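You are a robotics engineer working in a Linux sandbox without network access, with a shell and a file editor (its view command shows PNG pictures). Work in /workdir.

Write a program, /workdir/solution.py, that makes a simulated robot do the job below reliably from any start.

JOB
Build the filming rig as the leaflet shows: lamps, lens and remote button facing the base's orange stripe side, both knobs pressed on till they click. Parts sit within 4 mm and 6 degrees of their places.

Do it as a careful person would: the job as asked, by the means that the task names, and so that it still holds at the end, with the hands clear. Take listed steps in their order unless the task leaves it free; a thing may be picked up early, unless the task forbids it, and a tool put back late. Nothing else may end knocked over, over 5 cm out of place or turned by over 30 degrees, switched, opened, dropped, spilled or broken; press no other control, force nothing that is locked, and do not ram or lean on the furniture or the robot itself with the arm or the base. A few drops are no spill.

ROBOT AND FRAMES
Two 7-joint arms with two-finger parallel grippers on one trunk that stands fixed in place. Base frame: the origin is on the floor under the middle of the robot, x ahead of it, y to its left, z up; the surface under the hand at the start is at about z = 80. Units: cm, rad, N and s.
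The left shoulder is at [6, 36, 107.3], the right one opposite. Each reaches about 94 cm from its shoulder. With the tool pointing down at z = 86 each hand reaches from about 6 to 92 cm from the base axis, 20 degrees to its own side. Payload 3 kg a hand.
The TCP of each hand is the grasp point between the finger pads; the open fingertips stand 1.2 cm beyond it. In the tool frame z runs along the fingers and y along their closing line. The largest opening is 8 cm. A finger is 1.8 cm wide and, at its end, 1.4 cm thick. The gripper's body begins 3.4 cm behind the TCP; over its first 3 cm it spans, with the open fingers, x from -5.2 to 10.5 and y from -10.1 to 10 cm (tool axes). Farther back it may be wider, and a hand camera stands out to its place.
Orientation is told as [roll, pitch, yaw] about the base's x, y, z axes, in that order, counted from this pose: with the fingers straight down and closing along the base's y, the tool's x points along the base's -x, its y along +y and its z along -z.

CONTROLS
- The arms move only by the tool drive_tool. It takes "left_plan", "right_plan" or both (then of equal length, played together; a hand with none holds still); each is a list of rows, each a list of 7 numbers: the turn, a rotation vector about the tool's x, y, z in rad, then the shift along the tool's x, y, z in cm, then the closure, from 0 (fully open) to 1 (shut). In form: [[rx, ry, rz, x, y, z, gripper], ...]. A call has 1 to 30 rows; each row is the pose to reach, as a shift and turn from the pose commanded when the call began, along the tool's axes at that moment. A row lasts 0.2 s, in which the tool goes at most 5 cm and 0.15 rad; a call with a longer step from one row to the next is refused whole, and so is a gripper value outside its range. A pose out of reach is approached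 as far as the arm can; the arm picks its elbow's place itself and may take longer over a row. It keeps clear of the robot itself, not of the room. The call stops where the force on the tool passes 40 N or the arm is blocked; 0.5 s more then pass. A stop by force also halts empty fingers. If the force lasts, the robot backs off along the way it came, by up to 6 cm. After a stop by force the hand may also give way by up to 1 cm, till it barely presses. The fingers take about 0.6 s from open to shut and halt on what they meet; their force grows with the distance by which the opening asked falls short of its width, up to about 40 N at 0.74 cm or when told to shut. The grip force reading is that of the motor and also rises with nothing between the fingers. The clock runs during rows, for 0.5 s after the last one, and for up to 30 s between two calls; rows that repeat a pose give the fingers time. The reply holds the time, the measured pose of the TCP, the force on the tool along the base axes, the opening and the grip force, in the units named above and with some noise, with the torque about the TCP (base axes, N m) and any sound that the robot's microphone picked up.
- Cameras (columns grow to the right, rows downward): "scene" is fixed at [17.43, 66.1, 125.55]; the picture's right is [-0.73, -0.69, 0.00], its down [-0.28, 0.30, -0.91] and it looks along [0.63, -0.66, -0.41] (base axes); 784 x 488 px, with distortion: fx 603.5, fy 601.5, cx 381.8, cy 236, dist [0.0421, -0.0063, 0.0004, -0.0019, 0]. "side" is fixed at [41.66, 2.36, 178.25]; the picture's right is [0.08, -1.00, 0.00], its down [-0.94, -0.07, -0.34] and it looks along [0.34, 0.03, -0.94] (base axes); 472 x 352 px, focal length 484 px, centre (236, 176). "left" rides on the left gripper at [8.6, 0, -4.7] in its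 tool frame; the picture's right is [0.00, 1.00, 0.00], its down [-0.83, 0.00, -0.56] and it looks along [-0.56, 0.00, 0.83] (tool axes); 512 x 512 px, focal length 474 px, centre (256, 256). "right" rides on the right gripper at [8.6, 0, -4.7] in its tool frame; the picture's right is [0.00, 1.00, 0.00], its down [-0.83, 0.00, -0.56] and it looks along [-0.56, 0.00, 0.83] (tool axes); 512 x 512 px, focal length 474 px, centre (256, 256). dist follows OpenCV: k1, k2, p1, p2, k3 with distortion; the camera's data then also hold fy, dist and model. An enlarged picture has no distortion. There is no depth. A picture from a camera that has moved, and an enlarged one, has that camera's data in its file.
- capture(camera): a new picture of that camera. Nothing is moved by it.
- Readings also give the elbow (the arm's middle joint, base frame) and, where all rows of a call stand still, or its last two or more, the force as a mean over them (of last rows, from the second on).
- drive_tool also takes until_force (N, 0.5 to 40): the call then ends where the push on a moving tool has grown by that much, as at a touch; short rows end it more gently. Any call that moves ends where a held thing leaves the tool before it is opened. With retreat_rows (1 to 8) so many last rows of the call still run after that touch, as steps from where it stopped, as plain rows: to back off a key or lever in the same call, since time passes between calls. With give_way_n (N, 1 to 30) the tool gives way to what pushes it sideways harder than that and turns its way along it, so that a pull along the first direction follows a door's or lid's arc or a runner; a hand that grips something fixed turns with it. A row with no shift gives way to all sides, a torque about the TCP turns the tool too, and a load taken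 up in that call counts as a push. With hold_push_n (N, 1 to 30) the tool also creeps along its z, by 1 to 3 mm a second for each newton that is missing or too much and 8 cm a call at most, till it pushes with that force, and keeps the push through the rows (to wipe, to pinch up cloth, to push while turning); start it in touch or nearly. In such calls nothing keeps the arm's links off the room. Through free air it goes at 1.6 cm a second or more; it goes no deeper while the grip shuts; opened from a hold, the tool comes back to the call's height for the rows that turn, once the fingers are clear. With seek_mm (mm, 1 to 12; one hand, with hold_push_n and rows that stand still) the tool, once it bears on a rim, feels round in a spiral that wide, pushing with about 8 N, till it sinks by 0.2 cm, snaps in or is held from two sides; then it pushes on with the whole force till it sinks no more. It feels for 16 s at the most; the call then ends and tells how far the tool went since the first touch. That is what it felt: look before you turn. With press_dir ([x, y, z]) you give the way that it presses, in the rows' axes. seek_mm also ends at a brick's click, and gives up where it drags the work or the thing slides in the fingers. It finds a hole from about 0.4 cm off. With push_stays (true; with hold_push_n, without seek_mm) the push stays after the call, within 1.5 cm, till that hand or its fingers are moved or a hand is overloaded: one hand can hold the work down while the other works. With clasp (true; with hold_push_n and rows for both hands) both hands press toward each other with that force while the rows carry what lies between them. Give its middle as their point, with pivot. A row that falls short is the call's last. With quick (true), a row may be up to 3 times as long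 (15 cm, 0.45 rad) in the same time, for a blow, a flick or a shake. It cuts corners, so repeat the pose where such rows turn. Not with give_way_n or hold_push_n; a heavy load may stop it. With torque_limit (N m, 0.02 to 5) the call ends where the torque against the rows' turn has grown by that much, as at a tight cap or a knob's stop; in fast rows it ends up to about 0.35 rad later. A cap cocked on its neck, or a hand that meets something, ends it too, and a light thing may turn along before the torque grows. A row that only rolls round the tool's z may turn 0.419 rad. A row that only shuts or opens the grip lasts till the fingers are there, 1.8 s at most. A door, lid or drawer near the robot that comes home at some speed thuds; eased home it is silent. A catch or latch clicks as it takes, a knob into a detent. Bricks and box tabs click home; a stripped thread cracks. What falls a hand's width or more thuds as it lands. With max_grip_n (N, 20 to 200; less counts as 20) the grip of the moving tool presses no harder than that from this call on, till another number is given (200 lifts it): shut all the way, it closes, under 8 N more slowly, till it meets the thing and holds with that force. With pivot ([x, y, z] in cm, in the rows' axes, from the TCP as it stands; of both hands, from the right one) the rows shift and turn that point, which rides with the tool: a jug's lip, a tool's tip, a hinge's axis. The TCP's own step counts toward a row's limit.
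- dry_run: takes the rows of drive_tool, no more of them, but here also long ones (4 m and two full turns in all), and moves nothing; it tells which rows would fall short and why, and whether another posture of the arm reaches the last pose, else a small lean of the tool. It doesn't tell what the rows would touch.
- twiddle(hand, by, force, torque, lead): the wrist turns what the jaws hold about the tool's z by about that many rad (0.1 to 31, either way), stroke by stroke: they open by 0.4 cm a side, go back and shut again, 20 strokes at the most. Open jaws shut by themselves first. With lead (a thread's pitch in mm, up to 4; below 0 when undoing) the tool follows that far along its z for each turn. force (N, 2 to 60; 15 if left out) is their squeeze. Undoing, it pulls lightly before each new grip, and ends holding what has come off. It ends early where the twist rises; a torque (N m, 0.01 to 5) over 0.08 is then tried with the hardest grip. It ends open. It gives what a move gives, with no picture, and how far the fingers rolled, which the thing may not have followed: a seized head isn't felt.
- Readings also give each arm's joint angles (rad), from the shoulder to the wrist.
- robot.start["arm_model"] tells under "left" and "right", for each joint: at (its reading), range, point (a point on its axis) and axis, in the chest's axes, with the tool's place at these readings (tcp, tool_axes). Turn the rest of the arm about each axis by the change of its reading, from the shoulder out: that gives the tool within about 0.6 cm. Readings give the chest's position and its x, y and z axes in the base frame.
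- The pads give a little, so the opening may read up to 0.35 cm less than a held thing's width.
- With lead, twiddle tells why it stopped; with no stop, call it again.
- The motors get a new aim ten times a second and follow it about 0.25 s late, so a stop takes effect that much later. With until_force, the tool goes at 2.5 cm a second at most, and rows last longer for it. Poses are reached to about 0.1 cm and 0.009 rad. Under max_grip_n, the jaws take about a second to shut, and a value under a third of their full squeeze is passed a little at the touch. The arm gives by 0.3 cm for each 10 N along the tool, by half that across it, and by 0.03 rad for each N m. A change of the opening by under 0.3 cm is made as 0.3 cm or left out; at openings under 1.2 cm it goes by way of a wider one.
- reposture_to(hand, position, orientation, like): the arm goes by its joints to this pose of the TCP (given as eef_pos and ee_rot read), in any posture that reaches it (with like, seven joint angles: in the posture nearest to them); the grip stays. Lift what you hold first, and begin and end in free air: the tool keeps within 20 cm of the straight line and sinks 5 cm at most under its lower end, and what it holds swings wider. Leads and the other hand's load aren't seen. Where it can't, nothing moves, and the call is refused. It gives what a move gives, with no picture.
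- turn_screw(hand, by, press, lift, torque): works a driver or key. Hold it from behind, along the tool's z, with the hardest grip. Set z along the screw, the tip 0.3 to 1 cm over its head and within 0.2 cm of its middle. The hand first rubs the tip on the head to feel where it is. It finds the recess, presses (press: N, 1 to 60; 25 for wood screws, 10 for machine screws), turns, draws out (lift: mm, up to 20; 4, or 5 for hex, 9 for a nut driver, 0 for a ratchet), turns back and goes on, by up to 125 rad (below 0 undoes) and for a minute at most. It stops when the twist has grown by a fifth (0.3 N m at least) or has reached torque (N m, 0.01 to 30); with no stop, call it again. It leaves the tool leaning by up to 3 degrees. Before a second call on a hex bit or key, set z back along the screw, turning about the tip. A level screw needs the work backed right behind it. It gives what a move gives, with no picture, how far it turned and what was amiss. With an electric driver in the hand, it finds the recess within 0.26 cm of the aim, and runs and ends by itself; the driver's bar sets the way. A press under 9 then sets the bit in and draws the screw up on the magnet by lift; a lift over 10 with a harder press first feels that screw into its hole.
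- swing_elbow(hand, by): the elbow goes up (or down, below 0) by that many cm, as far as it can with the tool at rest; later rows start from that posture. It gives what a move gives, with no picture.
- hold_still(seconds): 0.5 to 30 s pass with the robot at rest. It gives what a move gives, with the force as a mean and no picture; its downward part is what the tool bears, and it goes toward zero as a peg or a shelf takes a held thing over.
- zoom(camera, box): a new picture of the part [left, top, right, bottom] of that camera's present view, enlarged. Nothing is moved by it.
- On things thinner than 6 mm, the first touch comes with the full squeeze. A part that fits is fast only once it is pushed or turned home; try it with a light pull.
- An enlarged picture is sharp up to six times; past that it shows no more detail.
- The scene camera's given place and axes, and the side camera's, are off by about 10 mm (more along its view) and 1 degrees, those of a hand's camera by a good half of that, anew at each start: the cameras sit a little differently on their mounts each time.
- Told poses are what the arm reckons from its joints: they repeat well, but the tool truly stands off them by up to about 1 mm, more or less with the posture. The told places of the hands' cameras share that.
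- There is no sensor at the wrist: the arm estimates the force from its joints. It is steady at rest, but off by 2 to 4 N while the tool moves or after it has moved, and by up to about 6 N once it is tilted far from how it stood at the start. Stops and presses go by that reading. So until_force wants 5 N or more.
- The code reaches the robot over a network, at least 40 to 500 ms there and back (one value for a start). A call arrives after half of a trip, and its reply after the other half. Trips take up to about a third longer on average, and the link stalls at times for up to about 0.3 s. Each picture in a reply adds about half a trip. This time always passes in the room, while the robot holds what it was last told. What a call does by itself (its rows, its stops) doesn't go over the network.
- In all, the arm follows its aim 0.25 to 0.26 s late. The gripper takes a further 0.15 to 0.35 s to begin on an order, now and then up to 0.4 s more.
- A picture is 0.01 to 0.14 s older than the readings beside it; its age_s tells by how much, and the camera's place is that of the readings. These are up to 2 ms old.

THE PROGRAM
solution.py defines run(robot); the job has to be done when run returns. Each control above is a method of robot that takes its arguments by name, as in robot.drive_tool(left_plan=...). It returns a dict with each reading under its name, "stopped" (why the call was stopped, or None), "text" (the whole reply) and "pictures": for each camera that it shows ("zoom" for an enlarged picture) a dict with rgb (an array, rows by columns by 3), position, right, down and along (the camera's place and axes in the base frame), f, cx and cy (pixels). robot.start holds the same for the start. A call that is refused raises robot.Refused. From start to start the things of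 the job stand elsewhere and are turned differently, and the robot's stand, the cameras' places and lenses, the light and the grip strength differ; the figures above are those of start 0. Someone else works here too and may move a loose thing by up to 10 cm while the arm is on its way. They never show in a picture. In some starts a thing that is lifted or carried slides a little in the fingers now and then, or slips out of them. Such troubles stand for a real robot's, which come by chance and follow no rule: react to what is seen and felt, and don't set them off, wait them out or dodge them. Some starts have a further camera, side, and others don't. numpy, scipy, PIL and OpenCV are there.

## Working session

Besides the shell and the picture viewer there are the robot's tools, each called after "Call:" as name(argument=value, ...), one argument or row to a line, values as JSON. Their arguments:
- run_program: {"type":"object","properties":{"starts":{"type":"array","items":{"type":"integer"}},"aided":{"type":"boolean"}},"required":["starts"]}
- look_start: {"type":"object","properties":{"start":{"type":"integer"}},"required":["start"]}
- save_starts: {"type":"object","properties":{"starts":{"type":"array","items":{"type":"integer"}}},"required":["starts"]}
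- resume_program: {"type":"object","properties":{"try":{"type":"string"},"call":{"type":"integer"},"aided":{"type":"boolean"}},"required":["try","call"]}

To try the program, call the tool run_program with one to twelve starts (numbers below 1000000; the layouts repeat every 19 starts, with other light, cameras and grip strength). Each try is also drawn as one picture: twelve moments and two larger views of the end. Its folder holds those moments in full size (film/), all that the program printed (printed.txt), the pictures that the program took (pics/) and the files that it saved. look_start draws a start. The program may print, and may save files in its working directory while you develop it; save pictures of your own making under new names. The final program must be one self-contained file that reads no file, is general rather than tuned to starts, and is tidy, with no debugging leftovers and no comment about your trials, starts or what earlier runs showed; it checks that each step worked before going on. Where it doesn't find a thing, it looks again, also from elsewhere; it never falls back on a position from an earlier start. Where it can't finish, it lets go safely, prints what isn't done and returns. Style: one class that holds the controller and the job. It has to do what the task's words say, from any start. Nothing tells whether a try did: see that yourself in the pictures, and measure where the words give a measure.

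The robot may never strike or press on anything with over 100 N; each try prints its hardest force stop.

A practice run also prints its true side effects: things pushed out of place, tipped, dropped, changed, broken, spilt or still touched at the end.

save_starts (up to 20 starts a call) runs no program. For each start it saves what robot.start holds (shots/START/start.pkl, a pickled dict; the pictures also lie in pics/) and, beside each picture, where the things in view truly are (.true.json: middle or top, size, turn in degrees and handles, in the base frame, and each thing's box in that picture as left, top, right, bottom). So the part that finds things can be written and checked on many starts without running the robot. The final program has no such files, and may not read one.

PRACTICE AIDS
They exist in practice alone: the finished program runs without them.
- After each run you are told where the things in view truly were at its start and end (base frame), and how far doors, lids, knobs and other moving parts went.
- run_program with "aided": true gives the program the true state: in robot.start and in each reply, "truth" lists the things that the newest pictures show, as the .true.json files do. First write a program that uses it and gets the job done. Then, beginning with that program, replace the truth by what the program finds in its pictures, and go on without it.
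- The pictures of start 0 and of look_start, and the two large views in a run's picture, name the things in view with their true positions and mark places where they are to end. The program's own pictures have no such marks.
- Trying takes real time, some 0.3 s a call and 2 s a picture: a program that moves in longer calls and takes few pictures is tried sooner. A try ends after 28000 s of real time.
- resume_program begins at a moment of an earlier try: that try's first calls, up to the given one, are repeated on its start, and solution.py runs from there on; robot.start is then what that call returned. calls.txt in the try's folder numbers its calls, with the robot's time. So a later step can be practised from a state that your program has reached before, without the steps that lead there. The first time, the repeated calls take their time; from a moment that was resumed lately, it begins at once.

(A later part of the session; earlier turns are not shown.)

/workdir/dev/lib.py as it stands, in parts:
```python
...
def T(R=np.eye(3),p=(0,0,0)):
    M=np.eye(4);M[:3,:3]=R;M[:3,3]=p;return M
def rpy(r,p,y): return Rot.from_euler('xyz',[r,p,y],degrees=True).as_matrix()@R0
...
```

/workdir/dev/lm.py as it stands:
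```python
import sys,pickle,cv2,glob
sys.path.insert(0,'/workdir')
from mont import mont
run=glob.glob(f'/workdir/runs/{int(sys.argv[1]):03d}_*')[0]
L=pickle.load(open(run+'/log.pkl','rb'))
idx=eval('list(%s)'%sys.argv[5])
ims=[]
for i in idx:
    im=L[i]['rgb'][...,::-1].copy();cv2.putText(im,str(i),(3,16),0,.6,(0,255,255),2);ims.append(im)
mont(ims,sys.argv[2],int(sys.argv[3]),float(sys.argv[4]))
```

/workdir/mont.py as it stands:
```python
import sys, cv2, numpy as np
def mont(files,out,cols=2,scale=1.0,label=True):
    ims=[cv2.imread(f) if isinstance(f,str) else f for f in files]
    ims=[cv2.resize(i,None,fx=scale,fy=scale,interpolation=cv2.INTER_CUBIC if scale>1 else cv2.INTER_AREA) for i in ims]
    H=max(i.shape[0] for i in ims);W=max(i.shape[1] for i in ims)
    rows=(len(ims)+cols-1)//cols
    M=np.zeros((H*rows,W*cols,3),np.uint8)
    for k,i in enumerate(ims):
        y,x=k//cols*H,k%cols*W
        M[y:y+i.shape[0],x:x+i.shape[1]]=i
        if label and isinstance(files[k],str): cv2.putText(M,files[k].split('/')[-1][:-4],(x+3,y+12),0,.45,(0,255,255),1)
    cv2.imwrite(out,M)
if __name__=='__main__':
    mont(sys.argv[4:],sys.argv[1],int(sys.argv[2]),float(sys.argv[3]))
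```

View /workdir/v/a.png

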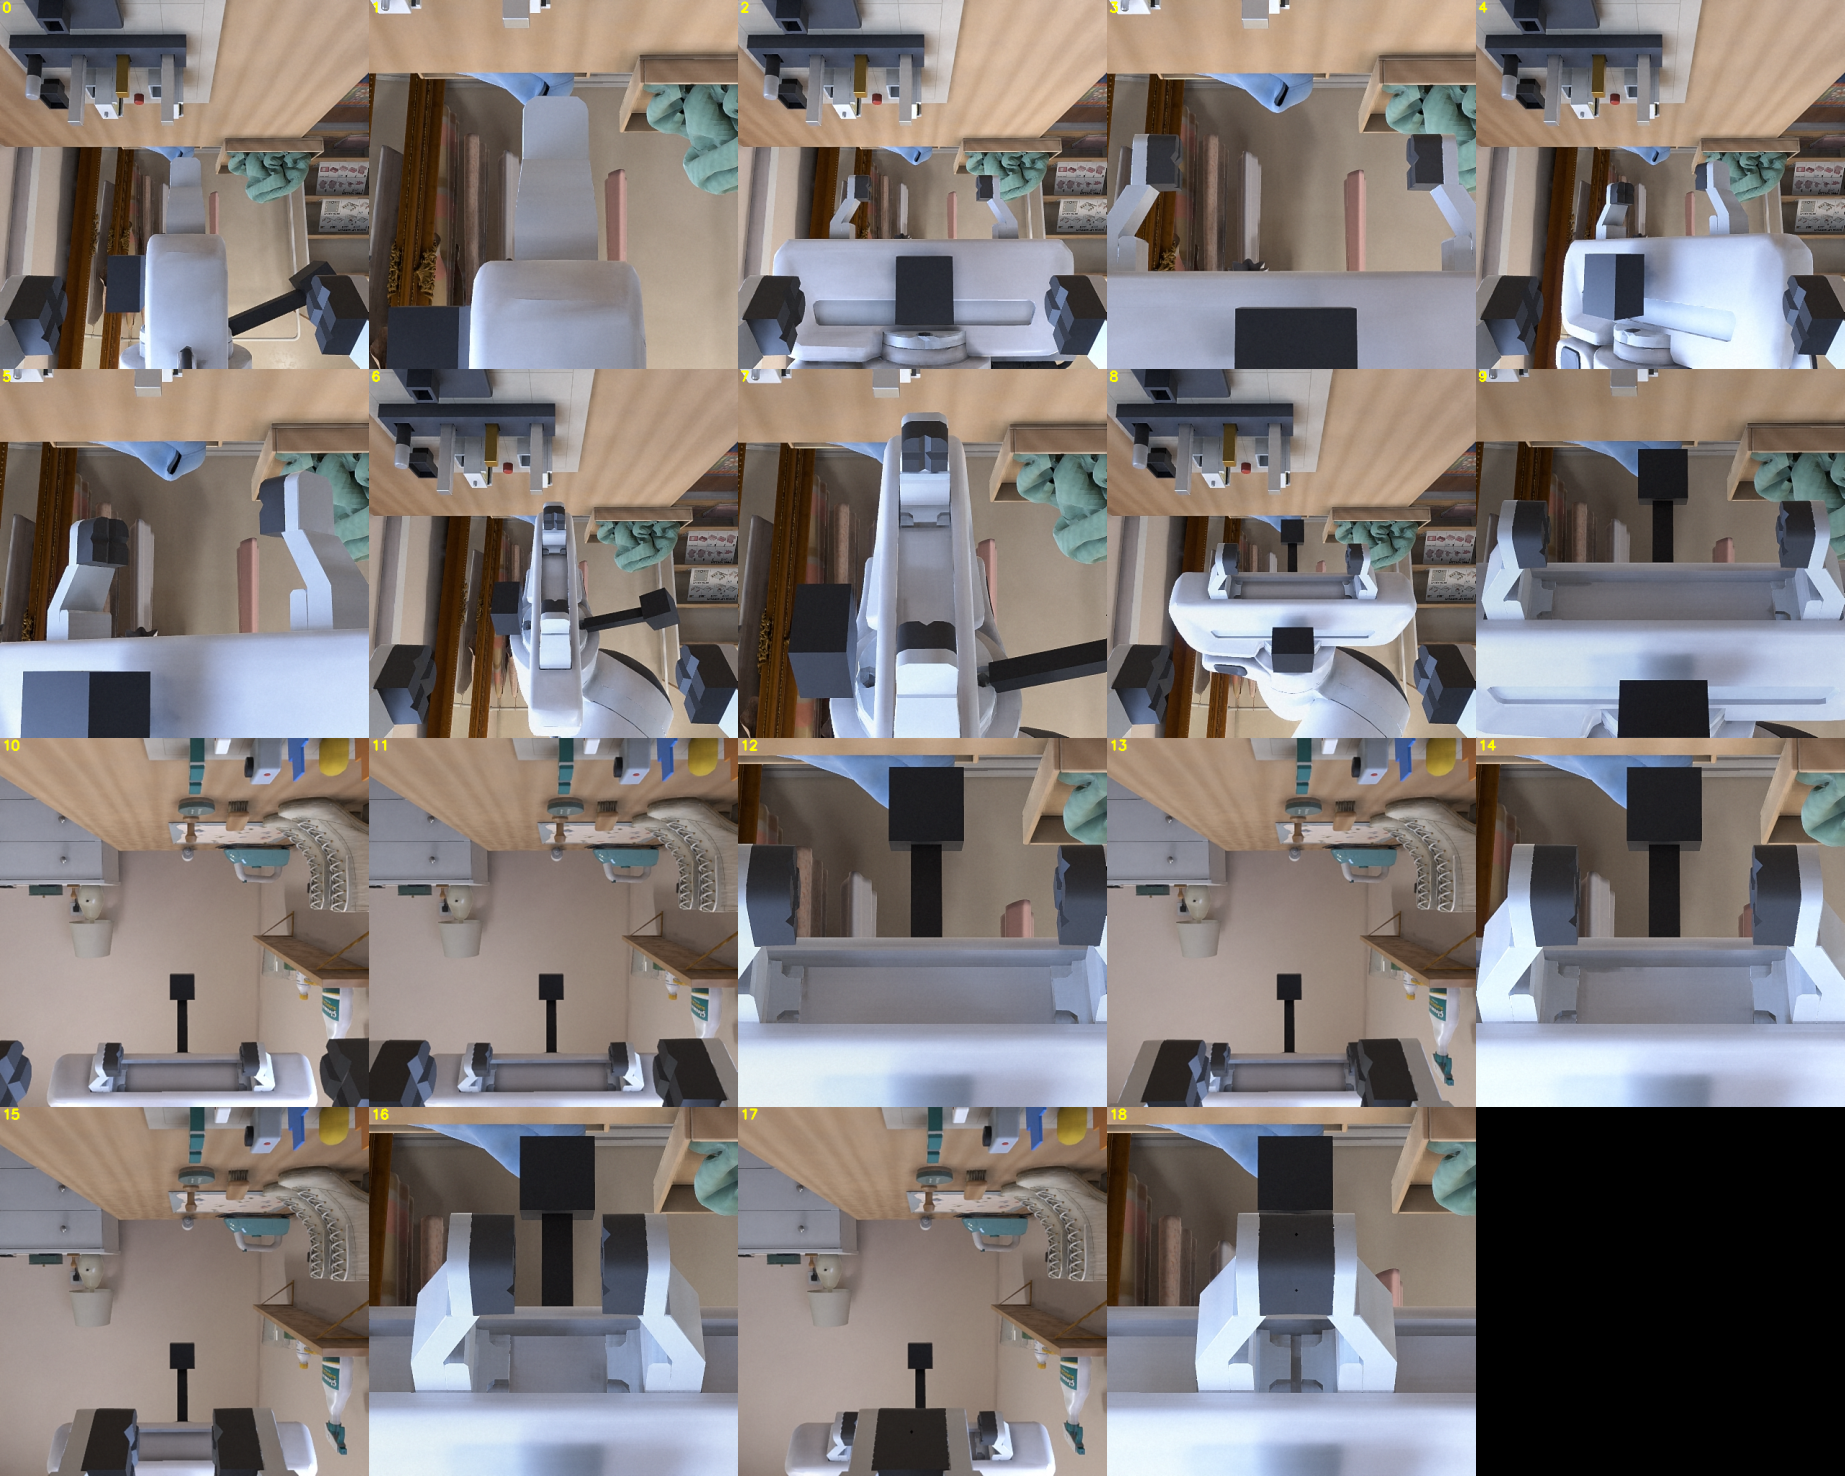

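View /workdir/v/b.png

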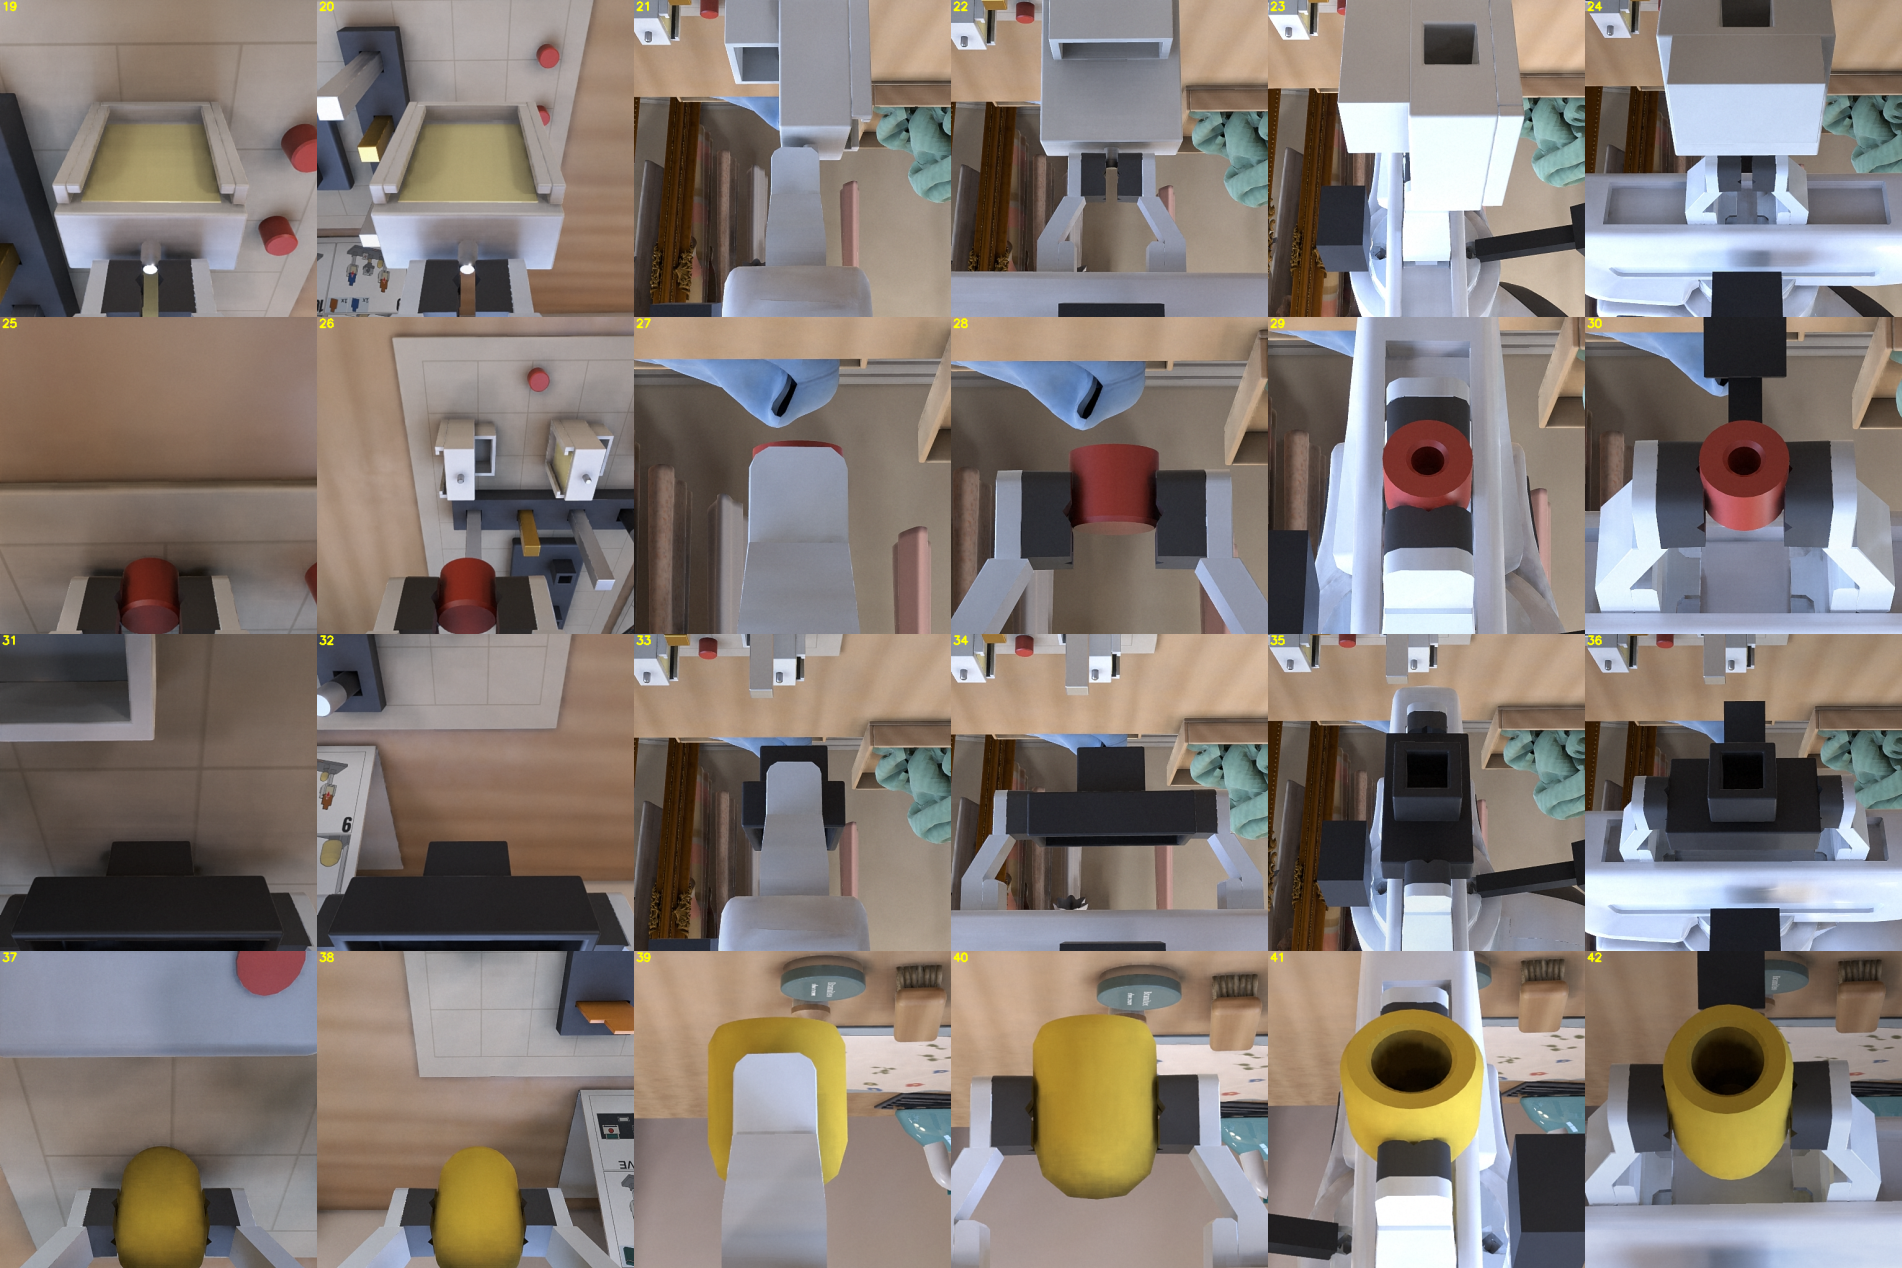

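```bash
cd /workdir; cat > dev/kin.py <<'E'
import numpy as np,pickle,time
from lib import *
st=pickle.load(open('/workdir/shots/0/start.pkl','rb'))
def skew(a): return np.array([[0,-a[2],a[1]],[a[2],0,-a[0]],[-a[1],a[0],0]])
class Arm:
    def __init__(s,h):
        m=st['arm_model'][h];s.at=np.array(m['at']);s.lim=np.array(m['range'])
        s.pt=np.array(m['point'])+[0,0,107.3];s.ax=np.array(m['axis']);s.ax/=np.linalg.norm(s.ax,axis=1)[:,None]
        s.tool=T(np.array(m['tool_axes']).T,np.array(m['tcp'])+[0,0,107.3])
    def fk(s,q):
        n=len(q);R=np.tile(np.eye(3),(n,1,1));t=np.zeros((n,3));P=[];A=[]
        for j in range(7):
            P.append(R@s.pt[j]+t);A.append(R@s.ax[j]);K=skew(s.ax[j]);d=(q[:,j]-s.at[j])[:,None,None]
            R=R@(np.eye(3)+np.sin(d)*K+(1-np.cos(d))*K@K);t=P[-1]-R@s.pt[j]
        return R@s.tool[:3,:3],R@s.tool[:3,3]+t,np.stack(P,1),np.stack(A,1)
    def ik(s,M,it=60,margin=.1):
        q=np.tile(s.at,(len(M),1))
        for _ in range(it):
            R,p,P,A=s.fk(q)
            e=np.c_[(M[:,:3,3]-p)/30,Rot.from_matrix(M[:,:3,:3]@R.transpose(0,2,1)).as_rotvec()]
            J=np.concatenate([np.cross(A,p[:,None]-P)/30,A],2)
            n=np.linalg.norm(e,axis=1,keepdims=True)
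            dq=J@np.linalg.solve(J.transpose(0,2,1)@J+1e-3*np.eye(6),(e*np.minimum(1,.3/(n+1e-9)))[...,None])
            q=np.clip(q+dq[...,0],s.lim[:,0]+margin,s.lim[:,1]-margin)
        return q,n[:,0]<.003
if __name__=='__main__':
    for h,sg in(('left',1),('right',-1)):
        a=Arm(h);print(h,a.lim.round(2).tolist())
        for z in (84,92,100):
          for o in((0,0,0),(0,-15,0),(0,-30,0),(0,-45,0),(-20*sg,0,0),(-40*sg,0,0),(0,-30,-90*sg),(0,-45,-90*sg)):
            out=[]
            for y in(36,16,5,-6,-16,-26):
                xs=np.arange(55,100,.5);M=np.array([T(rpy(*o),[x,sg*y,z]) for x in xs])
                q,ok=a.ik(M);out.append(xs[ok].max() if ok.any() else 0)
            print(z,o,out)
        break
E
cd dev; time python3 kin.py; cd ..; python3 - <<'E'
import pickle
for s in range(19):
    st=pickle.load(open(f'/workdir/shots/{s}/start.pkl','rb'))
    print(s,{c:(p['f'],p['cx'],p.get('dist') is not None and p['dist'][0],p['rgb'].shape[:2]) for c,p in st['pictures'].items()},st['pictures']['scene']['position'],st['arm_model']['left']['point'][0])
E
```

```text
left [[-2.86, 2.86], [-1.73, 1.73], [-2.86, 2.86], [0.1, 3.04], [-2.86, 2.86], [-0.58, 3.12], [-3.65, 2.08]]
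84 (0, 0, 0) [np.float64(86.5), np.float64(84.0), np.float64(80.5), np.float64(75.0), np.float64(67.5), np.float64(57.5)]
84 (0, -15, 0) [np.float64(91.5), np.float64(89.0), np.float64(85.5), np.float64(79.5), np.float64(72.5), np.float64(62.5)]
84 (0, -30, 0) [np.float64(95.0), np.float64(92.5), np.float64(89.0), np.float64(83.5), np.float64(76.5), np.float64(66.5)]
84 (0, -45, 0) [np.float64(97.0), np.float64(94.5), np.float64(91.0), np.float64(86.0), np.float64(79.0), np.float64(69.5)]
84 (-20, 0, 0) [np.float64(86.0), np.float64(85.5), np.float64(83.0), np.float64(78.5), np.float64(72.5), np.float64(64.5)]
84 (-40, 0, 0) [np.float64(85.0), np.float64(86.0), np.float64(84.0), np.float64(80.5), np.float64(75.5), np.float64(68.5)]
84 (0, -30, -90) [np.float64(85.5), np.float64(86.0), np.float64(83.5), np.float64(79.5), np.float64(74.0), np.float64(66.5)]
84 (0, -45, -90) [np.float64(85.0), np.float64(86.0), np.float64(84.0), np.float64(81.0), np.float64(76.0), np.float64(69.0)]
92 (0, 0, 0) [np.float64(86.5), np.float64(84.0), np.float64(80.0), np.float64(74.5), np.float64(67.5), np.float64(57.5)]
92 (0, -15, 0) [np.float64(91.5), np.float64(89.0), np.float64(85.5), np.float64(80.0), np.float64(72.5), np.float64(62.5)]
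92 (0, -30, 0) [np.float64(95.5), np.float64(93.5), np.float64(89.5), np.float64(84.0), np.float64(77.0), np.float64(67.0)]
92 (0, -45, 0) [np.float64(98.5), np.float64(96.0), np.float64(92.5), np.float64(87.0), np.float64(80.0), np.float64(70.5)]
92 (-20, 0, 0) [np.float64(86.0), np.float64(85.5), np.float64(83.0), np.float64(78.5), np.float64(72.5), np.float64(64.5)]
92 (-40, 0, 0) [np.float64(85.5), np.float64(86.5), np.float64(84.5), np.float64(81.0), np.float64(76.0), np.float64(69.5)]
92 (0, -30, -90) [np.float64(86.0), np.float64(86.0), np.float64(84.0), np.float64(80.0), np.float64(74.5), np.float64(67.5)]
92 (0, -45, -90) [np.float64(85.0), np.float64(86.5), np.float64(85.0), np.float64(81.5), np.float64(77.0), np.float64(70.0)]
100 (0, 0, 0) [np.float64(85.5), np.float64(83.0), np.float64(79.0), np.float64(73.5), np.float64(66.0), np.float64(55.5)]
100 (0, -15, 0) [np.float64(91.0), np.float64(88.5), np.float64(84.5), np.float64(79.0), np.float64(71.5), np.float64(61.5)]
100 (0, -30, 0) [np.float64(95.5), np.float64(93.0), np.float64(89.5), np.float64(84.0), np.float64(76.5), np.float64(66.5)]
100 (0, -45, 0) [np.float64(98.5), np.float64(96.0), np.float64(92.5), np.float64(87.5), np.float64(80.5), np.float64(70.5)]
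100 (-20, 0, 0) [np.float64(85.0), np.float64(84.5), np.float64(82.0), np.float64(77.5), np.float64(72.0), np.float64(64.0)]
100 (-40, 0, 0) [np.float64(85.0), np.float64(86.0), np.float64(84.0), np.float64(80.5), np.float64(76.0), np.float64(69.0)]
100 (0, -30, -90) [np.float64(85.0), np.float64(85.5), np.float64(83.0), np.float64(79.5), np.float64(74.0), np.float64(66.5)]
100 (0, -45, -90) [np.float64(84.5), np.float64(86.0), np.float64(84.5), np.float64(81.5), np.float64(76.5), np.float64(70.0)]
0 {'scene': (603.5, 381.8, np.float64(0.0421), (488, 784)), 'right': (473.9, 256.0, False, (512, 512)), 'left': (473.9, 256.0, False, (512, 512)), 'side': (483.6, 236.0, False, (352, 472))} [ 17.43  66.1  125.55] [6.0, 36.0, 0.0]
1 {'scene': (665.7, 381.8, np.float64(0.0421), (488, 784)), 'right': (473.9, 256.0, False, (512, 512)), 'left': (473.9, 256.0, False, (512, 512)), 'side': (483.6, 236.0, False, (352, 472))} [ 27.45 102.67 119.43] [6.0, 36.0, 0.0]
2 {'scene': (595.6, 381.8, np.float64(0.0421), (488, 784)), 'right': (473.9, 256.0, False, (512, 512)), 'left': (473.9, 256.0, False, (512, 512)), 'side': (438.3, 236.0, False, (352, 472))} [ 26.23  80.19 115.76] [6.0, 36.0, 0.0]
3 {'scene': (646.7, 381.8, np.float64(0.0421), (488, 784)), 'right': (473.9, 256.0, False, (512, 512)), 'left': (473.9, 256.0, False, (512, 512)), 'side': (346.7, 236.0, False, (352, 472))} [ 19.45  75.92 119.62] [6.0, 36.0, 0.0]
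4 {'scene': (589.8, 381.8, np.float64(0.0421), (488, 784)), 'right': (473.9, 256.0, False, (512, 512)), 'left': (473.9, 256.0, False, (512, 512)), 'side': (455.8, 236.0, False, (352, 472))} [ 27.81  76.22 126.53] [6.0, 36.0, 0.0]
5 {'scene': (595.1, 381.8, np.float64(0.0421), (488, 784)), 'right': (473.9, 256.0, False, (512, 512)), 'left': (473.9, 256.0, False, (512, 512)), 'side': (483.6, 236.0, False, (352, 472))} [ 34.21  70.22 121.09] [6.0, 36.0, 0.0]
6 {'scene': (658.6, 381.8, np.float64(0.0421), (488, 784)), 'right': (473.9, 256.0, False, (512, 512)), 'left': (473.9, 256.0, False, (512, 512)), 'side': (402.5, 236.0, False, (352, 472))} [ 42.06  66.24 111.97] [6.0, 36.0, 0.0]
7 {'scene': (665.7, 381.8, np.float64(0.0421), (488, 784)), 'right': (473.9, 256.0, False, (512, 512)), 'left': (473.9, 256.0, False, (512, 512)), 'side': (400.3, 236.0, False, (352, 472))} [-19.38 -93.1  138.31] [6.0, 36.0, 0.0]
8 {'scene': (531.1, 381.8, np.float64(0.0421), (488, 784)), 'right': (473.9, 256.0, False, (512, 512)), 'left': (473.9, 256.0, False, (512, 512)), 'side': (362.4, 236.0, False, (352, 472))} [ 27.4   81.43 131.47] [6.0, 36.0, 0.0]
9 {'scene': (665.7, 381.8, np.float64(0.0421), (488, 784)), 'right': (473.9, 256.0, False, (512, 512)), 'left': (473.9, 256.0, False, (512, 512)), 'side': (353.3, 236.0, False, (352, 472))} [ 16.74  61.22 111.6 ] [6.0, 36.0, 0.0]
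10 {'scene': (597.5, 381.8, np.float64(0.0421), (488, 784)), 'right': (473.9, 256.0, False, (512, 512)), 'left': (473.9, 256.0, False, (512, 512)), 'side': (372.3, 236.0, False, (352, 472))} [ 29.25  69.24 116.15] [6.0, 36.0, 0.0]
11 {'scene': (665.7, 381.8, np.float64(0.0421), (488, 784)), 'right': (473.9, 256.0, False, (512, 512)), 'left': (473.9, 256.0, False, (512, 512)), 'side': (351.3, 236.0, False, (352, 472))} [  5.48  62.31 119.9 ] [6.0, 36.0, 0.0]
12 {'scene': (590.3, 381.8, np.float64(0.0421), (488, 784)), 'right': (473.9, 256.0, False, (512, 512)), 'left': (473.9, 256.0, False, (512, 512)), 'side': (466.5, 236.0, False, (352, 472))} [ 28.43  65.23 127.01] [6.0, 36.0, 0.0]
13 {'scene': (665.7, 381.8, np.float64(0.0421), (488, 784)), 'right': (473.9, 256.0, False, (512, 512)), 'left': (473.9, 256.0, False, (512, 512)), 'side': (380.0, 236.0, False, (352, 472))} [ 12.21  63.27 117.52] [6.0, 36.0, 0.0]
14 {'scene': (665.7, 381.8, np.float64(0.0421), (488, 784)), 'right': (473.9, 256.0, False, (512, 512)), 'left': (473.9, 256.0, False, (512, 512)), 'side': (367.1, 236.0, False, (352, 472))} [  9.05  58.2  122.78] [6.0, 36.0, 0.0]
15 {'scene': (632.8, 381.8, np.float64(0.0421), (488, 784)), 'right': (473.9, 256.0, False, (512, 512)), 'left': (473.9, 256.0, False, (512, 512)), 'side': (382.7, 236.0, False, (352, 472))} [ 29.53  73.78 112.39] [6.0, 36.0, 0.0]
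16 {'scene': (617.0, 381.8, np.float64(0.0421), (488, 784)), 'right': (473.9, 256.0, False, (512, 512)), 'left': (473.9, 256.0, False, (512, 512)), 'side': (433.7, 236.0, False, (352, 472))} [ 31.71  74.   121.99] [6.0, 36.0, 0.0]
17 {'scene': (643.9, 381.8, np.float64(0.0421), (488, 784)), 'right': (473.9, 256.0, False, (512, 512)), 'left': (473.9, 256.0, False, (512, 512)), 'side': (475.5, 236.0, False, (352, 472))} [ 29.4   68.43 113.27] [6.0, 36.0, 0.0]
18 {'scene': (559.5, 381.8, np.float64(0.0421), (488, 784)), 'right': (473.9, 256.0, False, (512, 512)), 'left': (473.9, 256.0, False, (512, 512)), 'side': (468.1, 236.0, False, (352, 472))} [ 13.84  67.37 127.99] [6.0, 36.0, 0.0]
real	0m16.961s
user	0m16.903s
sys	0m0.097s
```

```bash
cd /workdir/dev; cat > tri.py <<'E'
import pickle,glob,numpy as np
def load(n): return pickle.load(open(glob.glob(f'/workdir/runs/{n:03d}_*')[0]+'/log.pkl','rb'))
def ray(p,u,v):
    d=p['along']+p['right']*(u-p['cx'])/p['f']+p['down']*(v-p['cy'])/p['f'];return p['position'],d/np.linalg.norm(d)
def on(p,u,v,ax,val):
    o,d=ray(p,u,v);return o+d*(val-o[ax])/d[ax]
if __name__=='__main__':
    L=load(3);B=np.array([67.3,5,80.5]);np.set_printoptions(precision=2,suppress=True)
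    for n,u,v,z in[('c',8,143,1.5),('c',392,141,1.5),('c',37,240,1.5),('c',364,238,1.5),('s',68,230,4),('s',201,230,4),('s',335,228,4),('ring',274,179,3.3),('slot',127,179,3)]:
        print(n,on(L[0],u/.8,v/.8,2,80.5+z)-B)
    print('lamp')
    for u,v,z in[(67,126,6.0),(371,122,6.0),(76,270,6),(360,266,6),(220,221,7),(113,309,3),(313,306,3),(66,84,5.6),(88,84,5.6),(108,84,5.6),(108,102,5.6),(89,30,0)]:
        print(on(L[21],u/.9,v/.9,2,80.5+z)-[58,34,80.5])
    print('holderL',[on(L[20],u,v,2,82.5)-B for u,v in[(0,0)]])
E
python3 tri.py; cd ..; python3 dev/lm.py 3 v/a.png 4 0.9 "[20,26,32,38,44,50,56,62]"
```

```text
c [ -5.4  -15.18   1.5 ]
c [-5.58 14.55  1.5 ]
c [  4.31 -15.34   1.5 ]
c [ 4.07 14.68  1.5 ]
s [  1.19 -11.12   4.  ]
s [ 1.19 -0.24  4.  ]
s [ 0.98 10.7   4.  ]
ring [-3.24  5.39  3.3 ]
slot [-3.06 -5.98  3.  ]
lamp
[-2.67 -3.22  6.  ]
[-2.7   2.46  6.  ]
[ 0.05 -3.21  6.  ]
[0.01 2.47 6.  ]
[-1.19 -0.37  7.  ]
[ 1.95 -2.68  3.  ]
[1.92 1.93 3.  ]
[-3.33 -3.23  5.6 ]
[-3.32 -2.82  5.6 ]
[-3.32 -2.45  5.6 ]
[-3.01 -2.46  5.6 ]
[-3.45 -3.14  0.  ]
holderL [array([-14.1 ,  15.14,   2.  ])]
```

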